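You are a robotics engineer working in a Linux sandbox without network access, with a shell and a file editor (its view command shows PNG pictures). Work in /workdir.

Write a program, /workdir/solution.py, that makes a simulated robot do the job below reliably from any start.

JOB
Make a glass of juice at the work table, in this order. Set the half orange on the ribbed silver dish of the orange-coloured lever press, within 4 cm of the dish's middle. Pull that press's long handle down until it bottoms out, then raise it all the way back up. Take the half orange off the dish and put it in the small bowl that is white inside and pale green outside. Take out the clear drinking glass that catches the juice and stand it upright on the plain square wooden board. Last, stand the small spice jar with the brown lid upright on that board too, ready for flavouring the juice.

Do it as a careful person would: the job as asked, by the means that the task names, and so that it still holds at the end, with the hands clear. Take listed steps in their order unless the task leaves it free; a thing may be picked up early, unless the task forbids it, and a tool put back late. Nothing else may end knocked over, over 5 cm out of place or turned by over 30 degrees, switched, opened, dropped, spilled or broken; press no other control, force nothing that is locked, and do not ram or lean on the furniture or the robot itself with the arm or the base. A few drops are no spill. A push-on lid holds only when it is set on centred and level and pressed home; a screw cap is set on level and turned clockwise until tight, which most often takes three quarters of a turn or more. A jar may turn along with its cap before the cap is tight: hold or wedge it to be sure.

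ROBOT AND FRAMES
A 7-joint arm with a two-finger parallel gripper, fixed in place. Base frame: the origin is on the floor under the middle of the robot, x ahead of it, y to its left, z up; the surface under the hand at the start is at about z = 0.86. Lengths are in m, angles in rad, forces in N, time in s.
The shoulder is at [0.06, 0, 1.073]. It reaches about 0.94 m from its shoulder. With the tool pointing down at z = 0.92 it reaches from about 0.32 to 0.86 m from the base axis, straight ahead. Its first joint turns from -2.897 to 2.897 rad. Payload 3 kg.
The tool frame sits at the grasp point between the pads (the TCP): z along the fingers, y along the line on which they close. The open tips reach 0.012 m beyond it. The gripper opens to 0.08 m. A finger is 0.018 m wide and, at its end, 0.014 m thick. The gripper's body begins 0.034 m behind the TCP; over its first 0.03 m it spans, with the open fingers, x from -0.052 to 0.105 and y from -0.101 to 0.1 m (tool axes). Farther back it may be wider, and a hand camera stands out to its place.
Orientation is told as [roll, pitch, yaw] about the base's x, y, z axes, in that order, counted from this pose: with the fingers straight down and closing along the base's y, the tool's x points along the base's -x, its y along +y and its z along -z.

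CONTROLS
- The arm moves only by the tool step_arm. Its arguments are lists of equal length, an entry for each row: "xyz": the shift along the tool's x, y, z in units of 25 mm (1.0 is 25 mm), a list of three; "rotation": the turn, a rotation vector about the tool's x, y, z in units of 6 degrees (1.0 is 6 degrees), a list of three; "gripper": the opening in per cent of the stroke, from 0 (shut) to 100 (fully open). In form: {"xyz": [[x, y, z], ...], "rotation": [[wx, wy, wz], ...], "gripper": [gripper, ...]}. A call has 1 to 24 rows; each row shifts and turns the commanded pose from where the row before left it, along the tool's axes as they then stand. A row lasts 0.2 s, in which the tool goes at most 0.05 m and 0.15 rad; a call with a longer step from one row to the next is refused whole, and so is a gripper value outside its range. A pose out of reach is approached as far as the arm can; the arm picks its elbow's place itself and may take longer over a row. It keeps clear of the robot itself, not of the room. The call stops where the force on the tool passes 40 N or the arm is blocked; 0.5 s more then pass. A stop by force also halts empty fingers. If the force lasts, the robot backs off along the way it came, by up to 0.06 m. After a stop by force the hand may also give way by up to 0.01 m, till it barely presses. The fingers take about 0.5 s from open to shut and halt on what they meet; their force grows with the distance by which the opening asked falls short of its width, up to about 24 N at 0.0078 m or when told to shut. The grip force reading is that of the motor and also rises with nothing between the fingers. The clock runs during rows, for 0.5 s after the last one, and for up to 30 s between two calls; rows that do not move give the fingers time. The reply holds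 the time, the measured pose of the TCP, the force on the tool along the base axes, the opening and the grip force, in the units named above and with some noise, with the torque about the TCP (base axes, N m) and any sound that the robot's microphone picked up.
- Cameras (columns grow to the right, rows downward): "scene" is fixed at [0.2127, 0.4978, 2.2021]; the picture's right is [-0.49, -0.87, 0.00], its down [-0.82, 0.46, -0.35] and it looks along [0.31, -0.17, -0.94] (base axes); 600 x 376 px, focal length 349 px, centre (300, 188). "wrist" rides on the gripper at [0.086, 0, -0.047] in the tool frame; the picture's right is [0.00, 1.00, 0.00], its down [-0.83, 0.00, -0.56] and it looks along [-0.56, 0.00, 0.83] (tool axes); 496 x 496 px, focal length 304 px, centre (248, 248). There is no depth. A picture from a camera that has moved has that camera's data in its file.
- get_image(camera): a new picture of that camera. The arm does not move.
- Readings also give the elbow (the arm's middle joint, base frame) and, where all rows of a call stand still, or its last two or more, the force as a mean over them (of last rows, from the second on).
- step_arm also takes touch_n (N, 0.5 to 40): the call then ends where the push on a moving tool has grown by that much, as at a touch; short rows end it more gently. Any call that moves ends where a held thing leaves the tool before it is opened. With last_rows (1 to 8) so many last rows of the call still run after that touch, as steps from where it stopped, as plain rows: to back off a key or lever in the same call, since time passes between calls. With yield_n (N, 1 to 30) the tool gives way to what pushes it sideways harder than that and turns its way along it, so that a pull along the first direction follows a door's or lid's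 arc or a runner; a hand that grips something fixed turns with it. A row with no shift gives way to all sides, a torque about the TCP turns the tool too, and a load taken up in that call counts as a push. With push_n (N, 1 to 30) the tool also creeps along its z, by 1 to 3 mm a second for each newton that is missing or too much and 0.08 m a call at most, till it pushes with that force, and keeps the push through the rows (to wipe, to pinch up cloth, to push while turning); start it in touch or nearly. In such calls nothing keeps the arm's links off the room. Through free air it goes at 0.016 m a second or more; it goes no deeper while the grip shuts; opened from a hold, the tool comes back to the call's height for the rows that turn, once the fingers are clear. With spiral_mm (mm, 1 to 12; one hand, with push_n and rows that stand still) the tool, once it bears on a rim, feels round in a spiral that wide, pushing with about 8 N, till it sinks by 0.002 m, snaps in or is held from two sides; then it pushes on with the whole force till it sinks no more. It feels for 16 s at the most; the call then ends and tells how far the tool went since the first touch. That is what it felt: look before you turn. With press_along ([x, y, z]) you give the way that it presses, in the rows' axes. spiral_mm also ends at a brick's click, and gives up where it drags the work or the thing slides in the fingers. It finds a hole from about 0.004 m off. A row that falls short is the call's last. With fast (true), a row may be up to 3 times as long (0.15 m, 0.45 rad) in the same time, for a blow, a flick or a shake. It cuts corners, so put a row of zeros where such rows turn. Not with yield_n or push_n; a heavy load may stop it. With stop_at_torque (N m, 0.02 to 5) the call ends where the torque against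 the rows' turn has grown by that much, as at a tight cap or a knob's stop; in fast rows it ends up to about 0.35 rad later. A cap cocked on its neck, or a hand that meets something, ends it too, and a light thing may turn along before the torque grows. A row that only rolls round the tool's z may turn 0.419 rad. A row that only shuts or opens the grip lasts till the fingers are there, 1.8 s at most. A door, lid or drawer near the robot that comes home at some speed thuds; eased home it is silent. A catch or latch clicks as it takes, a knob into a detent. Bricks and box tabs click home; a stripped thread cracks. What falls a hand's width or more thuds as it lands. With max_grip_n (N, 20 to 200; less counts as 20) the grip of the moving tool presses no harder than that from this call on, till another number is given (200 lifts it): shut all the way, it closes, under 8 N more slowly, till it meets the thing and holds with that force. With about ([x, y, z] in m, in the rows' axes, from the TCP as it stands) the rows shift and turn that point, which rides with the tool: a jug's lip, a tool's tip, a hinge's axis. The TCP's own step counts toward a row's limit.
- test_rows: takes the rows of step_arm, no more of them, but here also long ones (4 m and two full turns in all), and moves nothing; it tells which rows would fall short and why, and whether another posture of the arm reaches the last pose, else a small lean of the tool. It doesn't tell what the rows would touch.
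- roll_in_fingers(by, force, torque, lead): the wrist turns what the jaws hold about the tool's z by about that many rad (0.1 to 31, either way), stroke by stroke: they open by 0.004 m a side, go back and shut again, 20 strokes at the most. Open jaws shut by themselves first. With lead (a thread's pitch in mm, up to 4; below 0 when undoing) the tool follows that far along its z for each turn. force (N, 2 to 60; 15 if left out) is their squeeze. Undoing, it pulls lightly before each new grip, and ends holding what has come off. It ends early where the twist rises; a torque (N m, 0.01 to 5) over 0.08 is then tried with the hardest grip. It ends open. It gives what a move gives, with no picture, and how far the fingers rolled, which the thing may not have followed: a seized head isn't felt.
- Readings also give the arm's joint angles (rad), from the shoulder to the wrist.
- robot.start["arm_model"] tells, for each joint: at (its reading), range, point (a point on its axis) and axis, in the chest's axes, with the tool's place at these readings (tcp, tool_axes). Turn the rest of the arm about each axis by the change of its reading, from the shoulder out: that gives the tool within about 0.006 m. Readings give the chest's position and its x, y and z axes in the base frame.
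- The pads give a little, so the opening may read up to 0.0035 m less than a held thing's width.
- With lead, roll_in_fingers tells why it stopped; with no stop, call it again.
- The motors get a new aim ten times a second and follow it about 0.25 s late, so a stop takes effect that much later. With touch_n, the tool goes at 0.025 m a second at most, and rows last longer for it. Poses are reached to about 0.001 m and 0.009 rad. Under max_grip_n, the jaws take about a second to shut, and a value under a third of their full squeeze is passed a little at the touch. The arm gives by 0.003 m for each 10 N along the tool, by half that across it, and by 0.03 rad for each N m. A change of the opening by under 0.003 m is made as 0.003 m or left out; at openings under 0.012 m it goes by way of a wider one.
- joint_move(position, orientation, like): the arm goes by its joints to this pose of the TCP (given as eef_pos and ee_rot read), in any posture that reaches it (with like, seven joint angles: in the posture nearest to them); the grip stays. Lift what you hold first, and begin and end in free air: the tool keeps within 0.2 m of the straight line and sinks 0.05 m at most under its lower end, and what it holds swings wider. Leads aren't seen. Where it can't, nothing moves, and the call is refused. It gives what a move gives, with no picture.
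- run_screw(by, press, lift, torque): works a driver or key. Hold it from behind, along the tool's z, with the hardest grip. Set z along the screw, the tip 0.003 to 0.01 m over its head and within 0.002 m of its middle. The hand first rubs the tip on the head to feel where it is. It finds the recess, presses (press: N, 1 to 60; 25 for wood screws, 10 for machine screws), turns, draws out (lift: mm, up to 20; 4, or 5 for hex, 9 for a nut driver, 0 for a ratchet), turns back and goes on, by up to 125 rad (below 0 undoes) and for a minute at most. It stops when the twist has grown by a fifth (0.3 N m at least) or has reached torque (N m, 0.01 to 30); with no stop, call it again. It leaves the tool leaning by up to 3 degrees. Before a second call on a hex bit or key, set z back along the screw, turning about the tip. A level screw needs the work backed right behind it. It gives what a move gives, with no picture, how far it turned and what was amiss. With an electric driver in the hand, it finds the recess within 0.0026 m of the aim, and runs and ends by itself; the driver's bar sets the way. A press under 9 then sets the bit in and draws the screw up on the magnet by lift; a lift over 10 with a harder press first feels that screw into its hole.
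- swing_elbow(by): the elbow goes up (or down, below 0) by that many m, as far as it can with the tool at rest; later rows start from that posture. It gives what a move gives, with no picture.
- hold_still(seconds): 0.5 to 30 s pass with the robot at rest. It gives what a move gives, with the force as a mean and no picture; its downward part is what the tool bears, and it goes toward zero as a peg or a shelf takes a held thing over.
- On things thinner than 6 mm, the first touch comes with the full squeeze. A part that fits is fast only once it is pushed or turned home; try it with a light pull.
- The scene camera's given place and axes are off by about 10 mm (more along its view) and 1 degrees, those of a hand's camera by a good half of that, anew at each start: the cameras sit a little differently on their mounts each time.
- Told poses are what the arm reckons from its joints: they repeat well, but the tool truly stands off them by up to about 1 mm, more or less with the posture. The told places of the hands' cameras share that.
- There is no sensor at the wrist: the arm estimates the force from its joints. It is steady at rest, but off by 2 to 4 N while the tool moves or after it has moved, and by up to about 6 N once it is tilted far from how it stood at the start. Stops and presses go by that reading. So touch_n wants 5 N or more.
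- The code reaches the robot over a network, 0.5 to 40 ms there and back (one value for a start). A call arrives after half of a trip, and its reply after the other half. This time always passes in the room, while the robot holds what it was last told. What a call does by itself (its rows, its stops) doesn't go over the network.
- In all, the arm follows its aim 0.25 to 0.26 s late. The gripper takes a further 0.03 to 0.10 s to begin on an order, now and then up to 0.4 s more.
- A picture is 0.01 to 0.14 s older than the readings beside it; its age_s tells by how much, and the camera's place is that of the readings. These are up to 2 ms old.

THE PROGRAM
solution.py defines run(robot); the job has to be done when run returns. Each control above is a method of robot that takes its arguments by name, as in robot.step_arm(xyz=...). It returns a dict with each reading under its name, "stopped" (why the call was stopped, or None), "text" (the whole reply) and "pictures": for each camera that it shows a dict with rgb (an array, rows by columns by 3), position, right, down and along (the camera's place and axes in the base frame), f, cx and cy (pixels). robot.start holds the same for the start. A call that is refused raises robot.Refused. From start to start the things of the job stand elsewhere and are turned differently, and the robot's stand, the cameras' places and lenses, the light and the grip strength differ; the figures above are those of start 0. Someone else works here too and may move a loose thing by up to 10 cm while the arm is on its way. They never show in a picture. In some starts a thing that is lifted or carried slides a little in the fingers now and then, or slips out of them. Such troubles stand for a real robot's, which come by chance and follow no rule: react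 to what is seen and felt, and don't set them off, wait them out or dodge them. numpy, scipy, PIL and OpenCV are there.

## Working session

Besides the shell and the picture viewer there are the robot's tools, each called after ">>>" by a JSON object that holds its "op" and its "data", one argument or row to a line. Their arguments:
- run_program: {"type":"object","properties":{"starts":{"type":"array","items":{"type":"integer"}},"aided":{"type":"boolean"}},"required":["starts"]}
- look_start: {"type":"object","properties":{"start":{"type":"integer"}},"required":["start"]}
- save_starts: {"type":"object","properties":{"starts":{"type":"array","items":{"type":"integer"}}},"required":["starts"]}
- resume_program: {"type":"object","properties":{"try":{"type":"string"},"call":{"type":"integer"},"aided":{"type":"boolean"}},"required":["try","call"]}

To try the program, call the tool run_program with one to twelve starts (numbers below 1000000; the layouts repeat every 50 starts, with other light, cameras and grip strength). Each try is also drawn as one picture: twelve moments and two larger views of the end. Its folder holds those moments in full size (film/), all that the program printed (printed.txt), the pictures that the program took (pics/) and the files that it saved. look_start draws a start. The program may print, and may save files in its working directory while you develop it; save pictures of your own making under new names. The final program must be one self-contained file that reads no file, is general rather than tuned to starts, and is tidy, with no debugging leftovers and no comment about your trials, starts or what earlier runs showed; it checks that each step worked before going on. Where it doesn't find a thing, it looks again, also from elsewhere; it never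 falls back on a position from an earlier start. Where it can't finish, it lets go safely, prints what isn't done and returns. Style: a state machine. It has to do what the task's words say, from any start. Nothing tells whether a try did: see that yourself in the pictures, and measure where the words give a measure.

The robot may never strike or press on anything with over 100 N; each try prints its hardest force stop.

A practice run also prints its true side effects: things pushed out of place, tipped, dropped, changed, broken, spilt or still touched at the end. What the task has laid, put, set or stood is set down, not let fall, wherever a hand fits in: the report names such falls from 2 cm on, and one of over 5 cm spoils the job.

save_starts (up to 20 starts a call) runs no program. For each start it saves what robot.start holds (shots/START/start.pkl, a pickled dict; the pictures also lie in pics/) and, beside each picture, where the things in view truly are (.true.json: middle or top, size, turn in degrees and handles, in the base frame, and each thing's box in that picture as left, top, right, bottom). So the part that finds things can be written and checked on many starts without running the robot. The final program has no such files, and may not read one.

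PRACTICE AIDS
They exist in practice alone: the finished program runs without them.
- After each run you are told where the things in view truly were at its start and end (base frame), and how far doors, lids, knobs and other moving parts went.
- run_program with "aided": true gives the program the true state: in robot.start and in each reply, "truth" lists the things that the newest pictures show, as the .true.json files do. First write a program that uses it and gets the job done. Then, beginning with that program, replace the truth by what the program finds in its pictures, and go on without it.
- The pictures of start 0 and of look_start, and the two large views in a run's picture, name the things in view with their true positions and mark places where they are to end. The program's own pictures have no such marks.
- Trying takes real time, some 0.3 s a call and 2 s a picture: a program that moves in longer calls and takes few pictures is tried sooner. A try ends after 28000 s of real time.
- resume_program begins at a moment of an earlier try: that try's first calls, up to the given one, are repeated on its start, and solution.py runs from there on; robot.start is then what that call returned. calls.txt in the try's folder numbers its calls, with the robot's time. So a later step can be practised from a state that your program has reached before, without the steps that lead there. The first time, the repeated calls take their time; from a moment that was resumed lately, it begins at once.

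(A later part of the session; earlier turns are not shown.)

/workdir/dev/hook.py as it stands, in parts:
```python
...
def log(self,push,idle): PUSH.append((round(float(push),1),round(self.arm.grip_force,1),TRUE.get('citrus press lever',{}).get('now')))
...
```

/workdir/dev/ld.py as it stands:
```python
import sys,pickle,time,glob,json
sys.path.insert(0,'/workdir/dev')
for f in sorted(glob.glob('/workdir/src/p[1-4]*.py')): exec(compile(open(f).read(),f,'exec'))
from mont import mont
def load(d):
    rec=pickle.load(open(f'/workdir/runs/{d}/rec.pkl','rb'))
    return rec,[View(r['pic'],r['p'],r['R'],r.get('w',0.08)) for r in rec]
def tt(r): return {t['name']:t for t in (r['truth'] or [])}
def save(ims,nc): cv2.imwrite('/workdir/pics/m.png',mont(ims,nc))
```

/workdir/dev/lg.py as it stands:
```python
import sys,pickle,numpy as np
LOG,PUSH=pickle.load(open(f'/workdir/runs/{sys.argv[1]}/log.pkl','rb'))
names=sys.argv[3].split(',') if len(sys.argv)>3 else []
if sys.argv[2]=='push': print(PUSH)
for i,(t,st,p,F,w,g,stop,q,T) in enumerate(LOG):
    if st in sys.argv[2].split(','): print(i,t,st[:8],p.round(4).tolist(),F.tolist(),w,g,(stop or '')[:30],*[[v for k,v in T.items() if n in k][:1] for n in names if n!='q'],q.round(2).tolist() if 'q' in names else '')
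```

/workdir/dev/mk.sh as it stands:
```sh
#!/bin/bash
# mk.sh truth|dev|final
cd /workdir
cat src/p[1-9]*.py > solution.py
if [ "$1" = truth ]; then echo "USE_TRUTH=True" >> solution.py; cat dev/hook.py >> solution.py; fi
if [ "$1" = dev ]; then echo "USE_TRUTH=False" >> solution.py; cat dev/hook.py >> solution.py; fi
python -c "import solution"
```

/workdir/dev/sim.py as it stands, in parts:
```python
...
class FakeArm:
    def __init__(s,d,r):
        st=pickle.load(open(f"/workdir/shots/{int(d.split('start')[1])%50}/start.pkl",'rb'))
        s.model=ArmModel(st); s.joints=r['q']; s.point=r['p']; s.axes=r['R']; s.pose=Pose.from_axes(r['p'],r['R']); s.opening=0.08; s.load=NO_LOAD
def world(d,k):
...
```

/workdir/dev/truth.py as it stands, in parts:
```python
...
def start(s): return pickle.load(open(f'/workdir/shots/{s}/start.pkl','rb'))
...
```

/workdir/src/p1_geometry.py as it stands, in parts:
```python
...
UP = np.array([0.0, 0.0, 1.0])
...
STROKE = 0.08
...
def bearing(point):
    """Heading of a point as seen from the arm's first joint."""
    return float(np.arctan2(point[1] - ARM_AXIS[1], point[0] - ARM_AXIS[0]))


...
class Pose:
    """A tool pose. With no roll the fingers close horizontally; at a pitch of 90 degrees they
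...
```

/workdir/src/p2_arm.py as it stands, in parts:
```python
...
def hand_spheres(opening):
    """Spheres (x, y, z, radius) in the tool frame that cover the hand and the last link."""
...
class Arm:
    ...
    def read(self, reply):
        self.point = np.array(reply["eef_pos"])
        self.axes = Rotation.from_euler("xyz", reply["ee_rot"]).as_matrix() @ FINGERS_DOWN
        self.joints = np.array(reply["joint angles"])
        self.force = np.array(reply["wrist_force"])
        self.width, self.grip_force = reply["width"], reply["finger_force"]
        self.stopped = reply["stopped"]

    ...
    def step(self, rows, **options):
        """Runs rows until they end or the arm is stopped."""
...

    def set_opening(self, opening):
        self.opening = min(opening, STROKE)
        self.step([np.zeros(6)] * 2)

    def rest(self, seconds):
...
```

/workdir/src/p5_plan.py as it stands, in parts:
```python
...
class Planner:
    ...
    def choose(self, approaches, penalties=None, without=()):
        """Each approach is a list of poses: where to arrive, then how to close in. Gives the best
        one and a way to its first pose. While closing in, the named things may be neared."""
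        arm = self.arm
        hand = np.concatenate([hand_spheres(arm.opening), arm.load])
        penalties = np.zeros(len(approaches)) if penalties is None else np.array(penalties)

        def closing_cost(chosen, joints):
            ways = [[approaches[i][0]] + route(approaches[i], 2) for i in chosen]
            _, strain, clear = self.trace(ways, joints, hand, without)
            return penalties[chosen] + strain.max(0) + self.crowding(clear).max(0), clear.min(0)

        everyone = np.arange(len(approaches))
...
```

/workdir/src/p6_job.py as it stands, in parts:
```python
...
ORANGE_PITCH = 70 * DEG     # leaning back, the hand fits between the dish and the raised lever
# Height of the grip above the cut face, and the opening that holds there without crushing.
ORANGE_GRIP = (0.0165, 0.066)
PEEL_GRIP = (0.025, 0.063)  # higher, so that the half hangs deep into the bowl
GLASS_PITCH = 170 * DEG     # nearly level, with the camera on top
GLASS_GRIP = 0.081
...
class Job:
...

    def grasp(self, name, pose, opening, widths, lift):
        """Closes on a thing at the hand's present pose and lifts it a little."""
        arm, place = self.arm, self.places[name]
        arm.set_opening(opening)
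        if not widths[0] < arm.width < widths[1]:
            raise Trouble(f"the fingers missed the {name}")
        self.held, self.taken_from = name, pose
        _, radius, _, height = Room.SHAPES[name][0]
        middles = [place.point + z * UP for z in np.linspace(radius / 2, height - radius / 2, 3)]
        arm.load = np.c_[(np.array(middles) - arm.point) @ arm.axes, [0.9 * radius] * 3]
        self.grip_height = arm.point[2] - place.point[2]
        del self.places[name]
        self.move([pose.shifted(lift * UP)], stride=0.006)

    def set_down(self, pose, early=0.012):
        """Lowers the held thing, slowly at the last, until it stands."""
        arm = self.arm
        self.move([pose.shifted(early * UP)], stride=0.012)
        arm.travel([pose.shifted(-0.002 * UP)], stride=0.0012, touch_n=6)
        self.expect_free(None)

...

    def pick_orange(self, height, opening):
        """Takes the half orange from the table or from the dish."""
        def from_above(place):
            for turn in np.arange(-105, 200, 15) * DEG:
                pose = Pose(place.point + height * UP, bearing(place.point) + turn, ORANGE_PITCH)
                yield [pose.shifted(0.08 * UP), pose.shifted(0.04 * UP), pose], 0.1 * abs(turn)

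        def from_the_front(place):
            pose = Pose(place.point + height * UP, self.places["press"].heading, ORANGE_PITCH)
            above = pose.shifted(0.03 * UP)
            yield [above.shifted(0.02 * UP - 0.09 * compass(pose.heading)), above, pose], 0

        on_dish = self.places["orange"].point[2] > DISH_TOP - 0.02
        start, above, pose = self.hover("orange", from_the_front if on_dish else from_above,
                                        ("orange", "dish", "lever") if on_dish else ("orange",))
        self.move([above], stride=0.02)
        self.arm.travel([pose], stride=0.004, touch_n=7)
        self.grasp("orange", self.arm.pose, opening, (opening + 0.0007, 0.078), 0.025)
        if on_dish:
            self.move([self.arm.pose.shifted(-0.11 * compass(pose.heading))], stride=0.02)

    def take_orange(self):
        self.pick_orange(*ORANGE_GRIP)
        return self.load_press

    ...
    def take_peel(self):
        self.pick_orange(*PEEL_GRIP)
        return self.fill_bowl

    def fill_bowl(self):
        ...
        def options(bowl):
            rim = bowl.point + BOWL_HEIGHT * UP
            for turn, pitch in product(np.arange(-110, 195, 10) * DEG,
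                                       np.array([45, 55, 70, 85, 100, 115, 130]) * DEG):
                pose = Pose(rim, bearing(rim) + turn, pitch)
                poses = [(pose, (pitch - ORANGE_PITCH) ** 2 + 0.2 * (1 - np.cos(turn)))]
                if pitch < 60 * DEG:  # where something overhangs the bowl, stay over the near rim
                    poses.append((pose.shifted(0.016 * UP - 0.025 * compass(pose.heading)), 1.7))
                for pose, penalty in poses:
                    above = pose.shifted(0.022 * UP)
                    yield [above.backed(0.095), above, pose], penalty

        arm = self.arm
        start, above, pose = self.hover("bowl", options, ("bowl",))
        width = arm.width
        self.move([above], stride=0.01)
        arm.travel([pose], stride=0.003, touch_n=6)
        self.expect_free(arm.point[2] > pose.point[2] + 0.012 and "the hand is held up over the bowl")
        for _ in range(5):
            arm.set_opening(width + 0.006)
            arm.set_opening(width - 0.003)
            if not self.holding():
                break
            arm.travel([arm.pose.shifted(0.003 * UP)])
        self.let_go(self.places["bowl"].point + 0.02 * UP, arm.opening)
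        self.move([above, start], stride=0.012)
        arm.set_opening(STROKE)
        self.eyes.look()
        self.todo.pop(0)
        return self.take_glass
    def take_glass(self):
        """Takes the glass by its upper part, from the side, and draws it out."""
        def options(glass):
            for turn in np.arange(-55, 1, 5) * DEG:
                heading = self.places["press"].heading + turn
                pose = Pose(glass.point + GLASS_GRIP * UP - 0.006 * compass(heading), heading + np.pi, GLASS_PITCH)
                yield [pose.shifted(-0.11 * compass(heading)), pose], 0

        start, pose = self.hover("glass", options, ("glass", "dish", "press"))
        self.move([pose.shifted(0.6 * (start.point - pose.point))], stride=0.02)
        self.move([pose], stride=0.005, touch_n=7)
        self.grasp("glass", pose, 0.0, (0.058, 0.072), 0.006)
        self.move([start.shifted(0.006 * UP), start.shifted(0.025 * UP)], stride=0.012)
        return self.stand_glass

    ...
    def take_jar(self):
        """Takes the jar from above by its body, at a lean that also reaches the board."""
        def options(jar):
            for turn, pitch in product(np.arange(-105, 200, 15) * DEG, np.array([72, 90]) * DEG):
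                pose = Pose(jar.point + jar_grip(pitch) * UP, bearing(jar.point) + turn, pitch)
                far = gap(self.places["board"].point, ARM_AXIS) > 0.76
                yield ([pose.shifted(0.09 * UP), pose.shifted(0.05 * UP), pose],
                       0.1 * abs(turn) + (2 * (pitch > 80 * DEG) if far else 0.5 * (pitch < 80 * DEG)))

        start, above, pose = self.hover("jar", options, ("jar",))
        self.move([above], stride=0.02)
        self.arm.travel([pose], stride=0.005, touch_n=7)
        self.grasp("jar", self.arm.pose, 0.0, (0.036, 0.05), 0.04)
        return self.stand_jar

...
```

```bash
cd /workdir; for s in 41 36 30; do echo == $s; python dev/lg.py 024_start$s take_peel,fill_bowl orange | tail -n +3| cut -c1-170| tail -8; done; echo == 20;  python dev/lg.py 024_start20 take_orange,load_press orange | tail -5| cut -c1-170; for s in 17 24 3 34; do echo == $s; python dev/lg.py 024_start$s fill_bowl orange,bowl | tail -9 | head -7| cut -c1-190; done
```

```text
== 41
61 127.0 take_pee [0.6563, 0.2801, 1.0549] [0.1, 0.7, 0.5] 0.0799 0.1  [([0.656, 0.28, 1.047], 0, None)] 
62 128.6 take_pee [0.6563, 0.2801, 1.0548] [0.2, 0.8, 0.5] 0.0655 15.4  [([0.656, 0.28, 1.048], 0, None)] 
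63 129.8 take_pee [0.6553, 0.2804, 1.0755] [-0.4, 1.0, 0.4] 0.0631 0.1 stopped in row 5: the held thi [([0.656, 0.28, 1.047], 0, None)] 
== 36
63 132.9 take_pee [0.6548, 0.2807, 1.0546] [0.2, 2.2, 2.3] 0.0799 0.0  [([0.655, 0.281, 1.047], 0, None)] 
64 134.5 take_pee [0.6558, 0.2804, 1.0547] [-0.1, 1.8, 0.9] 0.0653 14.1  [([0.655, 0.281, 1.047], 0, None)] 
65 135.7 take_pee [0.655, 0.2815, 1.0745] [1.7, 1.2, 0.0] 0.0629 0.0 stopped in row 5: the held thi [([0.656, 0.282, 1.047], 0, None)] 
== 30
66 135.3 take_pee [0.6262, -0.3003, 1.0538] [1.7, -2.5, 1.9] 0.0799 0.1  [([0.626, -0.3, 1.047], 0, None)] 
67 136.4 take_pee [0.6261, -0.3003, 1.0537] [1.4, -2.7, 1.8] 0.0655 13.3  [([0.626, -0.3, 1.047], 0, None)] 
68 138.1 take_pee [0.6264, -0.3003, 1.0782] [0.6, -2.1, 1.0] 0.0655 13.7  [([0.626, -0.3, 1.071], 0, None)] 
69 140.1 take_pee [0.5474, -0.2228, 1.0777] [1.7, -2.2, 1.6] 0.0648 11.0  [([0.547, -0.223, 1.067], 0, None)] 
70 145.4 fill_bow [0.46, -0.5895, 1.0384] [1.7, -1.8, 1.2] 0.0619 0.1 stopped in row 23: the held th [([0.375, -0.463, 0.902], 64, None)] 
== 20
19 48.4 take_ora [0.318, 0.0918, 0.876] [0.4, -1.0, -1.1] 0.0801 0.1  [([0.317, 0.091, 0.878], 0, None)] 
20 50.0 take_ora [0.3179, 0.0918, 0.8758] [0.3, -1.1, -0.9] 0.0683 14.7  [([0.317, 0.091, 0.879], 0, None)] 
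21 51.8 take_ora [0.3171, 0.0907, 0.902] [1.3, -1.9, -2.2] 0.0683 15.0  [([0.316, 0.09, 0.905], 1, None)] 
22 57.3 load_pre [0.4232, 0.153, 1.0628] [-1.0, 0.3, -0.9] 0.0672 11.5  [([0.423, 0.155, 1.061], 1, None)] 
23 60.9 load_pre [0.4628, 0.17, 1.0686] [0.4, 1.1, -3.2] 0.0638 31.3 stopped in row 16: the held th [([0.465, 0.172, 1.062], 9, None)] 
== 17
67 144.8 fill_bow [0.7451, 0.003, 1.0095] [0.4, 0.5, -0.3] 0.0661 11.6  [([0.747, 0.001, 1.005], 25, None)] [([0.793, -0.043, 0.89], 0, None)] 
68 145.5 fill_bow [0.745, 0.0029, 1.0096] [0.3, 0.4, -0.2] 0.0661 11.6  [([0.747, 0.001, 1.005], 25, None)] [([0.793, -0.043, 0.89], 0, None)] 
69 148.2 fill_bow [0.7933, -0.0428, 0.944] [1.1, 1.4, 0.8] 0.0661 11.7  [([0.795, -0.044, 0.939], 25, None)] [([0.793, -0.043, 0.89], 0, None)] 
70 150.6 fill_bow [0.7935, -0.0429, 0.9205] [0.2, 1.1, 0.2] 0.0661 11.3  [([0.795, -0.045, 0.916], 25, None)] [([0.793, -0.043, 0.89], 0, None)] 
71 151.3 fill_bow [0.7936, -0.0428, 0.9225] [-0.7, 1.3, 3.3] 0.0711 0.1 stopped in row 1: the force on [([0.796, -0.045, 0.9], 20, None)] [([0.793, -0.042, 0.891], 0, None)] 
72 152.2 fill_bow [0.7933, -0.043, 0.9212] [0.3, 0.3, 0.8] 0.063 0.0  [([0.796, -0.045, 0.9], 20, None)] [([0.793, -0.042, 0.89], 0, None)] 
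73 153.1 fill_bow [0.7933, -0.0429, 0.9213] [0.3, 0.5, 1.1] 0.063 0.1  [([0.796, -0.045, 0.9], 20, None)] [([0.793, -0.042, 0.89], 0, None)] 
== 24
69 150.3 fill_bow [0.7413, 0.0871, 1.0272] [-3.2, 1.3, -0.9] 0.0657 13.5  [([0.744, 0.085, 1.021], 25, None)] [([0.814, 0.03, 0.89], 0, None)] 
70 153.1 fill_bow [0.7942, 0.0458, 0.9579] [-3.0, 1.0, -2.2] 0.0657 13.4  [([0.797, 0.043, 0.952], 25, None)] [([0.814, 0.03, 0.89], 0, None)] 
71 155.2 fill_bow [0.7942, 0.0452, 0.9373] [-3.6, 1.5, -0.3] 0.0657 13.9  [([0.797, 0.043, 0.931], 25, None)] [([0.814, 0.03, 0.89], 0, None)] 
72 156.1 fill_bow [0.7942, 0.0452, 0.9374] [-3.4, 1.6, 0.4] 0.0717 0.0  [([0.817, 0.028, 0.899], 8, None)] [([0.815, 0.03, 0.89], 0, None)] 
73 157.2 fill_bow [0.7942, 0.0452, 0.9374] [-3.5, 1.6, 0.5] 0.0627 0.0  [([0.817, 0.028, 0.899], 8, None)] [([0.815, 0.03, 0.89], 0, None)] 
74 158.2 fill_bow [0.7942, 0.0452, 0.9374] [-3.4, 1.5, 0.4] 0.0627 0.0  [([0.817, 0.028, 0.899], 8, None)] [([0.815, 0.03, 0.89], 0, None)] 
75 160.9 fill_bow [0.7406, 0.0867, 1.0257] [-2.6, 1.3, -1.2] 0.0627 0.1  [([0.817, 0.028, 0.899], 8, None)] [([0.815, 0.03, 0.89], 0, None)] 
== 3
65 139.4 fill_bow [0.805, 0.1676, 1.0099] [-0.2, 0.6, -1.8] 0.0659 14.2  [([0.806, 0.168, 1.003], 25, None)] [([0.852, 0.214, 0.89], 0, None)] 
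66 142.1 fill_bow [0.8521, 0.2137, 0.9423] [-0.3, 0.6, -1.2] 0.0659 14.6  [([0.853, 0.214, 0.936], 25, None)] [([0.852, 0.214, 0.89], 0, None)] 
67 145.0 fill_bow [0.8521, 0.214, 0.9226] [1.3, 1.4, 1.4] 0.0655 18.6  [([0.853, 0.214, 0.916], 25, None)] [([0.852, 0.214, 0.891], 1, None)] 
68 145.9 fill_bow [0.8517, 0.2143, 0.9245] [0.4, 1.8, 3.8] 0.071 0.1  [([0.854, 0.216, 0.9], 19, None)] [([0.852, 0.214, 0.89], 0, None)] 
69 147.0 fill_bow [0.8519, 0.2135, 0.9214] [-0.9, 0.3, -1.1] 0.0628 0.0  [([0.854, 0.216, 0.9], 19, None)] [([0.852, 0.213, 0.891], 0, None)] 
70 147.9 fill_bow [0.8519, 0.2136, 0.9216] [-0.8, 0.6, -1.3] 0.0628 0.1  [([0.854, 0.216, 0.9], 19, None)] [([0.852, 0.213, 0.89], 0, None)] 
71 150.7 fill_bow [0.8047, 0.1662, 1.01] [0.9, 0.9, -1.9] 0.0632 0.0  [([0.854, 0.216, 0.9], 19, None)] [([0.852, 0.213, 0.89], 0, None)] 
== 34
68 142.2 fill_bow [0.6259, 0.1291, 1.0326] [0.6, -1.0, -0.9] 0.0658 13.0  [([0.625, 0.129, 1.026], 0, None)] [([0.66, 0.131, 0.89], 0, None)] 
69 144.9 fill_bow [0.66, 0.131, 0.9427] [0.3, -0.4, 0.2] 0.0658 12.8  [([0.659, 0.131, 0.936], 0, None)] [([0.66, 0.131, 0.89], 0, None)] 
70 147.2 fill_bow [0.6605, 0.1312, 0.9213] [0.5, 0.5, -0.6] 0.0658 12.5  [([0.66, 0.131, 0.915], 0, None)] [([0.66, 0.131, 0.89], 0, None)] 
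71 148.8 fill_bow [0.6605, 0.1314, 0.9212] [0.6, 1.4, 0.4] 0.071 0.0  [([0.66, 0.131, 0.9], 0, None)] [([0.66, 0.131, 0.89], 0, None)] 
72 149.9 fill_bow [0.6605, 0.1313, 0.9212] [0.8, 0.5, 1.0] 0.0629 0.1  [([0.66, 0.131, 0.9], 0, None)] [([0.66, 0.131, 0.89], 0, None)] 
73 150.8 fill_bow [0.6605, 0.1313, 0.9212] [0.9, 0.6, 1.0] 0.0629 0.0  [([0.66, 0.131, 0.9], 0, None)] [([0.66, 0.131, 0.89], 0, None)] 
74 153.6 fill_bow [0.6269, 0.1309, 1.0323] [0.9, -1.1, 0.7] 0.0629 0.1  [([0.66, 0.131, 0.9], 0, None)] [([0.66, 0.131, 0.89], 0, None)] 
```

>>> {"op": "run_program", "data": {
  "starts": [41,36,20],
  "aided": true
}}

```text
start 41: the program ran to its end; ended at 134 s after 82 calls; force stops 0; side effects: orange half was dropped, not set down; orange half was let fall 16 cm into its place; picture: runs/025_start41/film.png
truly, at the start (base frame, m): orange half middle [0.537, 0.162, 0.878], turned 166.0 degrees; citrus press dish top [0.655, 0.28, 1.029], turned -90.0 degrees; citrus press lever middle [0.776, 0.28, 1.212], turned to -0.0 degrees (shut 0.0, open 106.0); muesli bowl middle [0.832, 0.022, 0.89], turned 52.0 degrees; juice glass middle [0.655, 0.28, 0.924], turned 90.0 degrees; fruit board top [0.408, 0.518, 0.871], turned -71.0 degrees; spice jar middle [0.378, 0.061, 0.903], turned 153.0 degrees
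truly, at the end (base frame, m): orange half middle [0.54, 0.251, 0.894], turned 138.0 degrees; citrus press dish top [0.655, 0.28, 1.029], turned -90.0 degrees; citrus press lever middle [0.776, 0.28, 1.212], turned to -0.0 degrees (shut 0.0, open 106.0); muesli bowl middle [0.832, 0.022, 0.89], turned 52.0 degrees; juice glass middle [0.655, 0.28, 0.924], turned 90.0 degrees; fruit board top [0.408, 0.518, 0.871], turned -71.0 degrees; citrus press middle [0.6, 0.28, 0.976], turned -90.0 degrees; walnut middle [0.628, 0.496, 0.881], turned 90.0 degrees; lid middle [0.378, 0.061, 0.942], turned 153.0 degrees; walnut middle [0.664, 0.494, 0.877], turned 98.0 degrees; walnut middle [0.634, 0.544, 0.88], turned 91.0 degrees; fruit board middle [0.408, 0.518, 0.866], turned -71.0 degrees; walnut middle [0.673, 0.54, 0.881], turned 90.0 degrees; nut tray middle [0.65, 0.54, 0.87], turned 90.0 degrees; walnut middle [0.628, 0.584, 0.88], turned 90.0 degrees; walnut middle [0.681, 0.578, 0.878], turned 80.0 degrees
truly, parts that move: citrus press lever turns from 0 (shut) to 106 (open) degrees: -0 at the start, -0 to 96.5 on the way, -0 at the end; oat flaker crank turns from 0 (shut) to 360 (open) degrees: 0 at the start, 0 to 0 on the way, 0 at the end; churn crank turns from 0 (shut) to 360 (open) degrees: -0 at the start, -0 to -0 on the way, -0 at the end; nutcracker lever turns from 0 (shut) to 106 (open) degrees: -0 at the start, -0 to -0 on the way, -0 at the end
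  push (27.5, 14.0, 96.5) lever -0.0
  stop take_peel 133.7 [0.544 0.28  1.079] [1.1 1.  1.1] stopped in row 7: the held thing left the tool; the commanded pose is 
take_peel: the orange has left the fingers

start 36: the program ran to its end; ended at 149 s after 85 calls; force stops 0; side effects: none; picture: runs/025_start36/film.png
truly, at the start (base frame, m): orange half middle [0.457, 0.123, 0.878], turned 180.0 degrees; citrus press dish top [0.655, 0.28, 1.029], turned -90.0 degrees; citrus press lever middle [0.776, 0.28, 1.212], turned to -0.0 degrees (shut 0.0, open 106.0); muesli bowl middle [0.858, 0.146, 0.89], turned 98.0 degrees; juice glass middle [0.655, 0.28, 0.924], turned 90.0 degrees; fruit board top [0.438, 0.546, 0.871], turned 80.0 degrees; spice jar middle [0.458, -0.225, 0.903], turned 112.0 degrees
truly, at the end (base frame, m): orange half middle [0.427, -0.011, 0.881], turned -3.0 degrees; citrus press dish top [0.655, 0.28, 1.029], turned -90.0 degrees; citrus press lever middle [0.776, 0.28, 1.212], turned to -0.0 degrees (shut 0.0, open 106.0); muesli bowl middle [0.858, 0.146, 0.89], turned 98.0 degrees; juice glass middle [0.655, 0.28, 0.924], turned 90.0 degrees; fruit board top [0.438, 0.546, 0.871], turned 80.0 degrees; spice jar middle [0.458, -0.225, 0.903], turned 112.0 degrees; lid middle [0.458, -0.225, 0.942], turned 112.0 degrees; oat flaker crank middle [0.819, -0.06, 1.026], turned to 0.0 degrees (shut 0.0, open 360.0)
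truly, parts that move: citrus press lever turns from 0 (shut) to 106 (open) degrees: -0 at the start, -0 to 96.4 on the way, -0 at the end; oat flaker crank turns from 0 (shut) to 360 (open) degrees: 0 at the start, 0 to 0 on the way, 0 at the end; churn crank turns from 0 (shut) to 360 (open) degrees: -0 at the start, -0 to -0 on the way, -0 at the end; nutcracker lever turns from 0 (shut) to 106 (open) degrees: -0 at the start, -0 to -0 on the way, -0 at the end
  plan load_press turn -31 pitch 70 [ 2.7671e+01  1.3033e+01 -0.0000e+00 -0.0000e+00  8.0000e-03]
  push (27.7, 13.5, 96.4) lever -0.0
  plan take_peel turn -29 pitch 70 [3.199e+00 2.843e+00 1.000e-03 3.000e-02 0.000e+00]
  plan fill_bowl turn 43 pitch 45 [7.063e+00 3.303e+00 1.000e-03 6.000e-03 9.700e-02]
  stop fill_bowl 149.3 [ 0.436 -0.026  1.198] [-1.   0.8 -1.5] stopped in row 7: the held thing left the tool; the commanded pose is 
fill_bowl: the orange has left the fingers

start 20: the program ran to its end; ended at 245 s after 135 calls; force stops 0; side effects: none; picture: runs/025_start20/film.png
truly, at the start (base frame, m): orange half middle [0.317, 0.091, 0.878], turned -6.0 degrees; citrus press dish top [0.605, 0.18, 1.029], turned -90.0 degrees; citrus press lever middle [0.726, 0.18, 1.212], turned to -0.0 degrees (shut 0.0, open 106.0); muesli bowl middle [0.791, 0.091, 0.89], turned 180.0 degrees; juice glass middle [0.605, 0.18, 0.924], turned 90.0 degrees; fruit board top [0.336, 0.634, 0.871], turned 3.0 degrees; spice jar middle [0.298, -0.106, 0.903], turned -58.0 degrees
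truly, at the end (base frame, m): orange half middle [0.795, 0.091, 0.9], turned -152.0 degrees; citrus press dish top [0.605, 0.18, 1.029], turned -90.0 degrees; citrus press lever middle [0.726, 0.18, 1.212], turned to -0.0 degrees (shut 0.0, open 106.0); muesli bowl middle [0.791, 0.091, 0.89], turned 179.0 degrees; juice glass middle [0.353, 0.677, 0.92], turned 144.0 degrees; fruit board top [0.336, 0.634, 0.871], turned 3.0 degrees; spice jar middle [0.312, 0.594, 0.915], turned -137.0 degrees
truly, parts that move: citrus press lever turns from 0 (shut) to 106 (open) degrees: -0 at the start, -0 to 96.4 on the way, -0 at the end; oat flaker crank turns from 0 (shut) to 360 (open) degrees: 0 at the start, 0 to 0 on the way, 0 at the end; churn crank turns from 0 (shut) to 360 (open) degrees: -0 at the start, -0 to -0 on the way, -0 at the end; nutcracker lever turns from 0 (shut) to 106 (open) degrees: -0 at the start, -0 to -0 on the way, -0 at the end; churn paddle turns from 0 (shut) to 360 (open) degrees: -0 at the start, -0 to -0 on the way, -0 at the end
  push (27.5, 13.7, 96.4) lever -0.0
  plan fill_bowl turn 45 pitch 45 [2.597 2.107 0.022 0.039 0.   ]
```

```bash
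cd /workdir; cat > dev/creep.py <<'E'
import sys,pickle,glob,numpy as np
for d in sorted(glob.glob('/workdir/runs/'+sys.argv[1]+'/log.pkl')):
    LOG,_=pickle.load(open(d,'rb')); out=[]
    for states in (('take_orange','load_press'),('take_peel','fill_bowl')):
        rows=[(t,p,w,g,T['orange half'][0]) for t,st,p,F,w,g,stop,q,T in LOG if st in states and g>3 and .055<w<.075]
        out.append(' '.join(f"{(c[2]-p[2])*1000:.0f}/{w*1000:.1f}/{g:.0f}" for t,p,w,g,c in rows[:5]))
    print(d.split('/')[3][1:],'|',' | '.join(out))
E
python dev/creep.py '02[2-5]*'
```

```text
22_start1 | 3/68.0/14 3/68.0/14 3/68.0/14 2/68.0/13 3/68.0/13 | -1/67.6/10 -2/67.6/10 -2/67.6/9 -2/67.6/10 -2/67.6/10
22_start17 | 4/68.6/13 3/68.6/12 3/68.6/13 3/68.6/12 4/68.6/12 | -1/68.3/7 -2/68.3/7 -2/68.3/7 -2/68.3/8 -2/68.3/8
23_start0 | 4/69.4/10 3/69.4/10 4/69.4/10 3/69.4/10 4/69.4/10 | -1/68.5/8 -1/68.6/8 -1/68.6/8 -0/68.6/8 -1/68.6/8
23_start14 | 4/68.6/13 3/68.6/13 3/68.6/13 4/68.6/14 3/68.6/13 | -2/68.2/9 -2/68.2/9 -2/68.2/8 -2/68.2/9 -1/68.2/9
23_start18 | 2/69.2/11 2/69.2/11 2/69.2/11 2/69.2/12 1/69.2/11 | -2/68.4/9 -1/68.4/9 -2/68.4/9 -1/68.4/10 -1/68.4/9
23_start2 | 3/68.0/15 3/68.0/14 3/68.0/14 2/68.0/14 2/68.0/15 | -1/67.6/11 -1/67.6/11 -1/67.6/11 -2/67.6/11 -2/67.6/11
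23_start20 | 2/68.3/12 2/68.3/12 2/68.3/12 2/68.3/12 2/68.3/12 | -0/67.8/10 -1/67.8/10 -1/67.8/9 0/67.8/9 -4/67.5/8
23_start28 | 2/68.4/11 2/68.4/11 -6/67.6/6 -6/67.6/6 -6/67.6/6 | -1/68.1/9 -2/68.1/10 -1/68.1/9 -1/68.1/10 -1/68.1/9
23_start3 | 3/69.0/12 2/69.0/11 3/69.0/12 2/69.0/12 2/69.0/12 | -2/68.3/10 -2/68.6/11 -1/68.6/9 -2/68.6/10 -2/68.6/10
23_start30 | 2/68.4/13 2/68.4/14 1/68.4/13 1/68.4/13 2/68.4/14 | -2/68.0/10 -2/68.0/10 -1/68.0/10 -1/68.0/10 -4/68.0/10
23_start34 | 2/68.6/11 2/68.6/11 2/68.6/11 2/68.6/11 2/68.6/12 | -1/67.9/10 -2/67.9/9 -1/67.9/9 -2/67.9/9 -1/67.9/9
23_start41 | 2/68.2/14 2/68.2/14 -2/67.4/12 -2/67.4/11 -1/67.4/12 | -1/67.9/11 -1/67.9/11 -1/67.9/11 -1/67.9/11 -2/67.9/11
23_start49 | 3/68.1/16 2/68.1/16 -1/67.9/10 0/67.9/10 -1/67.9/10 | -2/67.6/10 -2/67.6/10 -2/67.6/10 -2/67.6/10 -1/67.6/10
23_start9 | 3/68.3/12 2/68.3/12 3/68.3/13 3/68.3/12 2/68.3/12 | -0/68.0/10 -1/68.0/10 -0/68.0/10 -1/68.0/10 -0/68.0/10
24_start17 | 2/68.6/10 2/68.6/10 2/68.6/10 2/68.6/10 2/68.6/10 | -5/66.1/11 -5/66.1/11 -6/66.1/12 -5/66.1/12 -5/66.1/12
24_start20 | 3/68.3/15 3/68.3/15 -2/67.2/12 -7/63.8/31 | 
24_start24 | 3/68.4/14 2/68.4/14 3/68.4/13 2/68.4/13 3/68.4/13 | -7/65.7/14 -7/65.7/14 -7/65.7/14 -6/65.7/14 -6/65.7/13
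24_start3 | 2/69.0/11 1/69.0/11 1/69.0/11 1/69.0/11 1/69.0/11 | -7/65.9/14 -7/65.9/14 -6/65.9/15 -7/65.9/14 -6/65.9/15
24_start30 | 2/68.0/13 2/68.4/13 1/68.0/13 -2/67.7/10 -2/67.7/11 | -7/65.5/13 -7/65.5/14 -11/64.8/11
24_start34 | 2/68.6/11 1/68.6/11 2/68.6/11 2/68.6/11 2/68.6/11 | -6/65.8/13 -6/65.8/13 -6/65.8/13 -7/65.8/13 -7/65.8/13
24_start36 | 3/68.2/14 2/68.2/15 2/68.2/14 2/68.2/15 2/68.2/14 | -8/65.3/14
24_start41 | 3/68.2/15 2/68.2/14 2/68.2/15 3/68.2/14 2/68.2/15 | -7/65.5/15
25_start20 | 2/67.8/14 2/67.8/15 2/67.8/15 3/67.8/15 2/67.8/15 | -7/65.2/15 -6/65.2/15 -6/65.2/16 -6/65.2/15 -10/64.7/12
25_start36 | 3/68.0/14 2/68.0/14 2/68.0/14 2/68.0/14 -2/67.3/11 | -6/65.3/14 -6/65.3/14 -6/65.3/15 -6/65.3/15
25_start41 | 2/68.2/15 2/68.2/15 1/68.2/14 1/68.2/14 2/68.2/14 | -8/65.5/14 -7/65.5/15
```

```bash
cd /workdir; ls runs/024_start20 runs/013_start3; grep -l max_grip runs/*/calls.txt; for r in 012 013 014 015 016 017; do echo == $r; head -c 900 runs/${r}_start3/printed.txt; done; tail -4 runs/024_start20/calls.txt | cut -c1-300
```

```text
runs/013_start3:
calls.txt
end.pkl
film
film.png
l0.pkl
l2.pkl
p45.pkl
p90.pkl
pe.pkl
pics
printed.txt
se.pkl
solution.py
ue.pkl

runs/024_start20:
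calls.txt
film
film.png
log.pkl
pics
printed.txt
rec.pkl
solution.py
== 012
dict_keys(['stopped', 'text', 't', 'eef_pos', 'ee_rot', 'wrist_force', 'ft_torque', 'width', 'finger_force', 'joint angles', 'elbow', "joints allow a turn about the tool's z of", 'chest position', 'chest axes', 'truth', 'pictures', 'arm_model'])
pre t 20.9 p [0.7828, 0.3305, 1.3563] rot [-0.003, -1.136, 0.005] F [1.1, 0.8, 0.6] T [0.28, 0.29, 0.09] w 0.08 ff 0.1 q [0.208, 0.372, 0.346, 1.271, -1.007, 0.644, 1.016] stop None ["joints allow a turn about the tool's z of: [1.047, -4.712]"]
at t 22.8 p [0.8437, 0.3298, 1.3273] rot [-0.002, -1.136, 0.004] F [-0.4, 2.1, 0.5] T [0.21, 0.18, -0.11] w 0.08 ff 0.0 q [0.241, 0.607, 0.325, 0.993, -0.998, 0.653, 0.93] stop None ["joints allow a turn about the tool's z of: [1.222, -4.538]"]
grip t 24.0 p [0.8433, 0.3313, 1.3275] rot [-0.007, -1.138, 0.005] F [-0.1, 3.4, 1.3] T [0.11, 0.19, 0.14] w 0.0269 ff 37.7 q [0.246, 0.611, 0.321, 0.988, -1.004, 0== 013
pre t 26.5 p [0.8173, 0.2692, 1.3298] rot [-1.131, 1.29, -3.133] F [0.5, 0.1, 0.4] T [0.33, 0.02, -0.11] w 0.08 ff 0.0 q [0.033, 0.471, 0.236, 1.222, 1.4, 0.89, 1.782] stop None ["joints allow a turn about the tool's z of: [0.175, -5.411]"]
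    (-0.0, [0.735, 0.33, 1.079], [0.655, 0.33, 1.047])
at t 28.4 p [0.8456, 0.3312, 1.3204] rot [-1.131, 1.297, 3.14] F [0.3, -0.3, -0.5] T [0.57, 0.22, 0.11] w 0.08 ff 0.1 q [0.161, 0.667, 0.229, 0.953, 1.304, 0.798, 1.881] stop None ["joints allow a turn about the tool's z of: [0.175, -5.585]"]
    (-0.0, [0.735, 0.33, 1.079], [0.655, 0.33, 1.047])
grip t 29.5 p [0.8456, 0.3313, 1.32] rot [-1.131, 1.297, 3.14] F [0.1, -0.1, -0.7] T [0.57, 0.22, -0.03] w 0.0324 ff 0.2 q [0.161, 0.667, 0.229, 0.955, 1.306, 0.798, 1.88] stop None ['mean force: [0.02, -0.09, -0.7]', "joints allow a turn about the tool's z of: [0.175, -5.585]"]
    (-0.0, [0.735, 0.33, 1== 014
44.3 [0.4856 0.3325 1.1703] [ 0.2 -0.1  0.2] 0.0324 0.1 (94.4, [1.029, 1.066]) None
45.8 [0.4855 0.3324 1.1679] [ 0.4 -0.4  0.1] 0.0324 0.1 (94.4, [1.029, 1.066]) None
47.4 [0.485  0.3325 1.1663] [2.2 0.1 2.8] 0.0324 1.0 (94.7, [1.029, 1.066]) None
48.9 [0.485  0.3325 1.1657] [ 0.5 -0.6  4.4] 0.0328 2.2 (94.9, [1.028, 1.066]) None
50.4 [0.4846 0.3324 1.1643] [ 2.5 -0.2  5.8] 0.0328 3.1 (95.1, [1.028, 1.066]) None
51.9 [0.4842 0.3324 1.1633] [ 2.5 -0.2  7.7] 0.0331 4.1 (95.3, [1.028, 1.065]) None
53.4 [0.4836 0.3327 1.1621] [ 3.5 -0.3  9.4] 0.0335 4.9 (95.5, [1.028, 1.065]) None
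54.9 [0.4833 0.3326 1.161 ] [ 3.  -0.6 11.4] 0.0335 6.0 (95.7, [1.028, 1.065]) None
56.5 [0.4831 0.3326 1.1601] [ 2.3 -0.5 13.3] 0.0339 6.0 (95.9, [1.028, 1.065]) None
58.0 [0.4828 0.3324 1.1593] [ 2.1 -0.6 16. ] 0.0343 7.1 (96.1, [1.028, 1.065]) None
59.5 [0.4828 0.3324 1.1593] [ 2.1 -0.6 16. ] 0.0343 8.1 (96.1, == 015
44.3 [0.4857 0.3325 1.1702] [ 0.3 -0.2 -0.1] 0.0324 0.1 (94.4, None) None
45.8 [0.4854 0.3324 1.1675] [ 0.8 -0.1 -0.3] 0.0324 0.1 (94.5, None) None
47.3 [0.4851 0.3325 1.1664] [ 0.5 -0.4  2.5] 0.0324 0.9 (94.7, None) None
48.9 [0.4848 0.3325 1.1657] [2.7 0.5 3.8] 0.0328 2.3 (94.9, None) None
50.4 [0.4848 0.3325 1.1642] [ 0.4 -0.8  5.8] 0.0328 2.6 (95.1, None) None
51.9 [0.4842 0.3324 1.1632] [3.1 0.4 7. ] 0.0331 4.2 (95.3, None) None
53.4 [0.4836 0.3328 1.1619] [2.8 0.1 9.1] 0.0335 4.9 (95.5, None) None
54.9 [0.4833 0.3327 1.1608] [ 2.6 -0.5 11.3] 0.0335 6.1 (95.8, None) None
56.5 [0.4829 0.3326 1.1596] [ 2.5 -0.5 14.6] 0.0339 6.8 (96.0, None) None
58.0 [0.4828 0.3324 1.1591] [ 2.  -0.9 16.7] 0.0343 7.5 (96.1, None) None
59.5 [0.4827 0.3327 1.1582] [ 1.8 -0.5 19.7] 0.0347 9.9 (96.2, None) None
61.0 [0.4821 0.3326 1.1574] [ 1.6 -0.4 22.7] 0.0351 12.1 (96.3, None) None
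62.5 [0.4815 0.3327 == 016
44.3 [0.4856 0.3325 1.1703] [ 0.2 -0.1  0.2] 0.0324 0.1 (94.4, None) None
45.8 [0.4855 0.3324 1.1679] [ 0.4 -0.4  0.1] 0.0324 0.1 (94.4, None) None
47.4 [0.485  0.3325 1.1663] [2.2 0.1 2.8] 0.0324 1.0 (94.7, None) None
48.9 [0.485  0.3325 1.1657] [ 0.5 -0.6  4.4] 0.0328 2.2 (94.9, None) None
50.4 [0.4846 0.3324 1.1643] [ 2.5 -0.2  5.8] 0.0328 3.1 (95.1, None) None
51.9 [0.4842 0.3324 1.1633] [ 2.5 -0.2  7.7] 0.0331 4.1 (95.3, None) None
53.4 [0.4836 0.3327 1.1621] [ 3.5 -0.3  9.4] 0.0335 4.9 (95.5, None) None
54.9 [0.4833 0.3326 1.161 ] [ 3.  -0.6 11.4] 0.0335 6.0 (95.7, None) None
56.5 [0.483  0.3326 1.1599] [ 2.5 -0.6 13.9] 0.0339 6.3 (95.9, None) None
58.0 [0.4828 0.3324 1.1591] [ 2.8 -0.8 16.7] 0.0343 8.0 (96.1, None) None
59.5 [0.4825 0.3325 1.1583] [ 2.5 -0.4 19.8] 0.0347 9.9 (96.2, None) None
61.0 [0.4821 0.3325 1.1575] [ 2.7 -0.5 22.5] 0.0351 12.0 (96.3, None) None
62.5 [0.4818 0== 017
19 50.8 [0.4822 0.3326 1.1584] [ 1.8  0.3 19.4] 0.0347 9.5 (96.2, None) None
21 70.0 [0.4823 0.3313 1.158 ] [ 1.8 -2.5 20.8] 0.0343 10.9 (96.3, [1.028, 1.065]) None
22.5 89.1 [0.4823 0.3326 1.1577] [ 2.4  0.1 22.6] 0.0347 11.0 (96.3, [1.028, 1.065]) None
24 109.8 [0.4817 0.3327 1.1567] [ 2.1  0.7 24.9] 0.0355 12.3 (96.5, [1.028, 1.065]) None
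25.5 130.3 [0.4813 0.3322 1.1557] [ 1.4  0.3 25.7] 0.0355 12.6 (96.8, [1.027, 1.064]) None
142.3 [0.485  0.3327 1.1692] [0.9 0.2 0.9] 0.0316 0.0 (94.8, [1.029, 1.066]) None
143.0 [0.4842 0.3323 1.1664] [2.  0.8 2.1] 0.0316 1.2 (94.8, [1.029, 1.066]) None
143.7 [0.4835 0.3323 1.1644] [0.3 0.1 5.2] 0.032 1.8 (95.2, [1.028, 1.065]) None
144.4 [0.4829 0.3322 1.1624] [-0.3 -0.5  7.7] 0.0324 3.0 (95.6, [1.028, 1.065]) None
145.2 [0.4824 0.3324 1.1606] [ 0.4  0.  10.7] 0.0328 4.8 (96.0, [1.028, 1.065]) None
145.9 [0.4819 0.3324 1.1591] [ 0.  -0.2 14.3] 0.0334 50.0 s step_arm
35 51.8 s step_arm
36 57.3 s step_arm
37 60.9 s step_arm
```

```bash
cd /workdir; grep -l max_grip runs/*/solution.py; for r in 005_start1 009_start1 010_start1; do echo == $r; grep -h -o "^[a-z0-9]* t [0-9.]* \|w 0\.0[0-9]* ff [0-9.]*" runs/$r/printed.txt | paste -sd' ' | cut -c1-900; done; python - <<'E'
import pickle
s=pickle.load(open('shots/0/start.pkl','rb')); print(s['text'][:600])
E
```

```text
== 005_start1
down t 1.1  w 0.0802 ff 0.1 v0 t 3.1  w 0.0802 ff 0.1 v1 t 6.0  w 0.0802 ff 0.1 v3 t 9.1  w 0.0802 ff 0.0 v4 t 11.1  w 0.0802 ff 0.0 v5 t 12.6  w 0.0802 ff 0.1 v6 t 14.0  w 0.0802 ff 0.1 v7 t 17.1  w 0.0802 ff 0.0
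== 009_start1
above t 2.9  w 0.0802 ff 0.0 above t 3.9  w 0.0802 ff 0.0 down t 5.8  w 0.0802 ff 0.1 grip t 7.3  w 0.0619 ff 31.0 up t 8.6  w 0.0604 ff 33.4 over t 14.7  w 0.0604 ff 33.3 set t 17.2  w 0.0604 ff 33.5 open t 18.1  w 0.0802 ff 0.2 away t 20.6  w 0.0802 ff 0.1 pre t 23.3  w 0.0802 ff 0.1 at t 25.2  w 0.0802 ff 0.0 grip t 26.8  w 0.027 ff 39.2 ph10 t 28.5  w 0.027 ff 38.8 ph20 t 30.3  w 0.027 ff 38.5 released t 32.0  w 0.0479 ff 0.1 regrip t 33.0  w 0.027 ff 39.0 ph30 t 34.7  w 0.027 ff 38.9 ph40 t 36.4  w 0.027 ff 39.0 ph50 t 38.2  w 0.027 ff 38.9 released t 40.4  w 0.0483 ff 0.0 regrip t 41.7  w 0.0 ff 27.9 ph60 t 43.4  w 0.0 ff 27.9 ph70 t 45.2  w 0.0 ff 28.1 ph80 t 47.0  w 0.0 ff 28.0 released t 48.7  w 0.0475 ff 0.1 regrip t 49.6  w 0.0 ff 30.8 ph90 t 51.4  w 0.0 ff 30.1 ph100 t 53.0  w 0.0008 ff 2.2 ph110 t 54.3  w 0.0 ff 0.0
== 010_start1

t: 0.0
eef_pos: [0.4486, 0.0444, 1.4182]
ee_rot: [0.0, 0.004, 0.0]
wrist_force: [0.0, 0.0, 0.0]
ft_torque: [0.0, 0.0, 0.0]
width: 0.0799
finger_force: 0.0
joint angles: [0.005, -0.309, 0.077, 1.477, 0.026, 1.977, 0.089]
elbow: [0.0421, 0.006, 1.3991]
chest position: [-0.0001, -0.0002, 1.0729]
chest axes: [[1.0, 0.0, 0.0], [0.0, 1.0, 0.0], [0.0, 0.0, 1.0]]
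```

```bash
cd /workdir; python - <<'E'
p='src/p2_arm.py'; s=open(p).read()
s=s.replace('''    def set_opening(self, opening):
        self.opening = min(opening, STROKE)
        self.step([np.zeros(6)] * 2)
''','''    def set_opening(self, opening, **options):
        self.opening = min(opening, STROKE)
        self.step([np.zeros(6)] * 2, **options)
''')
open(p,'w').write(s)
p='src/p6_job.py'; s=open(p).read()
s=s.replace('''# Height of the grip above the cut face, and the opening that holds there without crushing.
ORANGE_GRIP = (0.0165, 0.066)
PEEL_GRIP = (0.025, 0.063)  # higher, so that the half hangs deep into the bowl
''','''ORANGE_GRIP = 0.016         # height of the grip above the cut face
PEEL_GRIP = 0.021           # higher, so that the half hangs deep into the bowl
''')
s=s.replace("def pick_orange(self, height, opening)","def pick_orange(self, height)").replace("(*ORANGE_GRIP)","(ORANGE_GRIP)").replace("(*PEEL_GRIP)","(PEEL_GRIP)")
s=s.replace("self.arm.pose, opening, (opening + 0.0007, 0.078), 0.025)","self.arm.pose, 20, (0.058, 0.078), 0.025)")
s=s.replace("def grasp(self, name, pose, opening, widths, lift):","def grasp(self, name, pose, force, widths, lift):").replace("        arm.set_opening(opening)\n        if not widths","        arm.set_opening(0.0, max_grip_n=force)\n        if not widths")
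s=s.replace('"glass", pose, 0.0,','"glass", pose, 200,').replace('self.arm.pose, 0.0, (0.036','self.arm.pose, 200, (0.036')
s=s.replace("pose = Pose(rim, bearing(rim) + turn, pitch)","pose = Pose(rim + (0.006 * np.cos(pitch) ** 2 - 0.0015) * UP, bearing(rim) + turn, pitch)")
s=s.replace('''            arm.set_opening(width + 0.006)
            arm.set_opening(width - 0.003)
''','''            arm.set_opening(0.0705)
            arm.set_opening(0.0645)
''').replace("        width = arm.width\n","")
s=s.replace("early=0.012","early=0.02")
open(p,'w').write(s)
p='src/p5_plan.py'; s=open(p).read()
s=s.replace("hand_spheres(arm.opening)","hand_spheres(arm.width)")
open(p,'w').write(s)
E
sed -i 's/s.opening=0.08;/s.opening=s.width=0.08;/' dev/sim.py; dev/mk.sh truth
```

```text
(no output)
```

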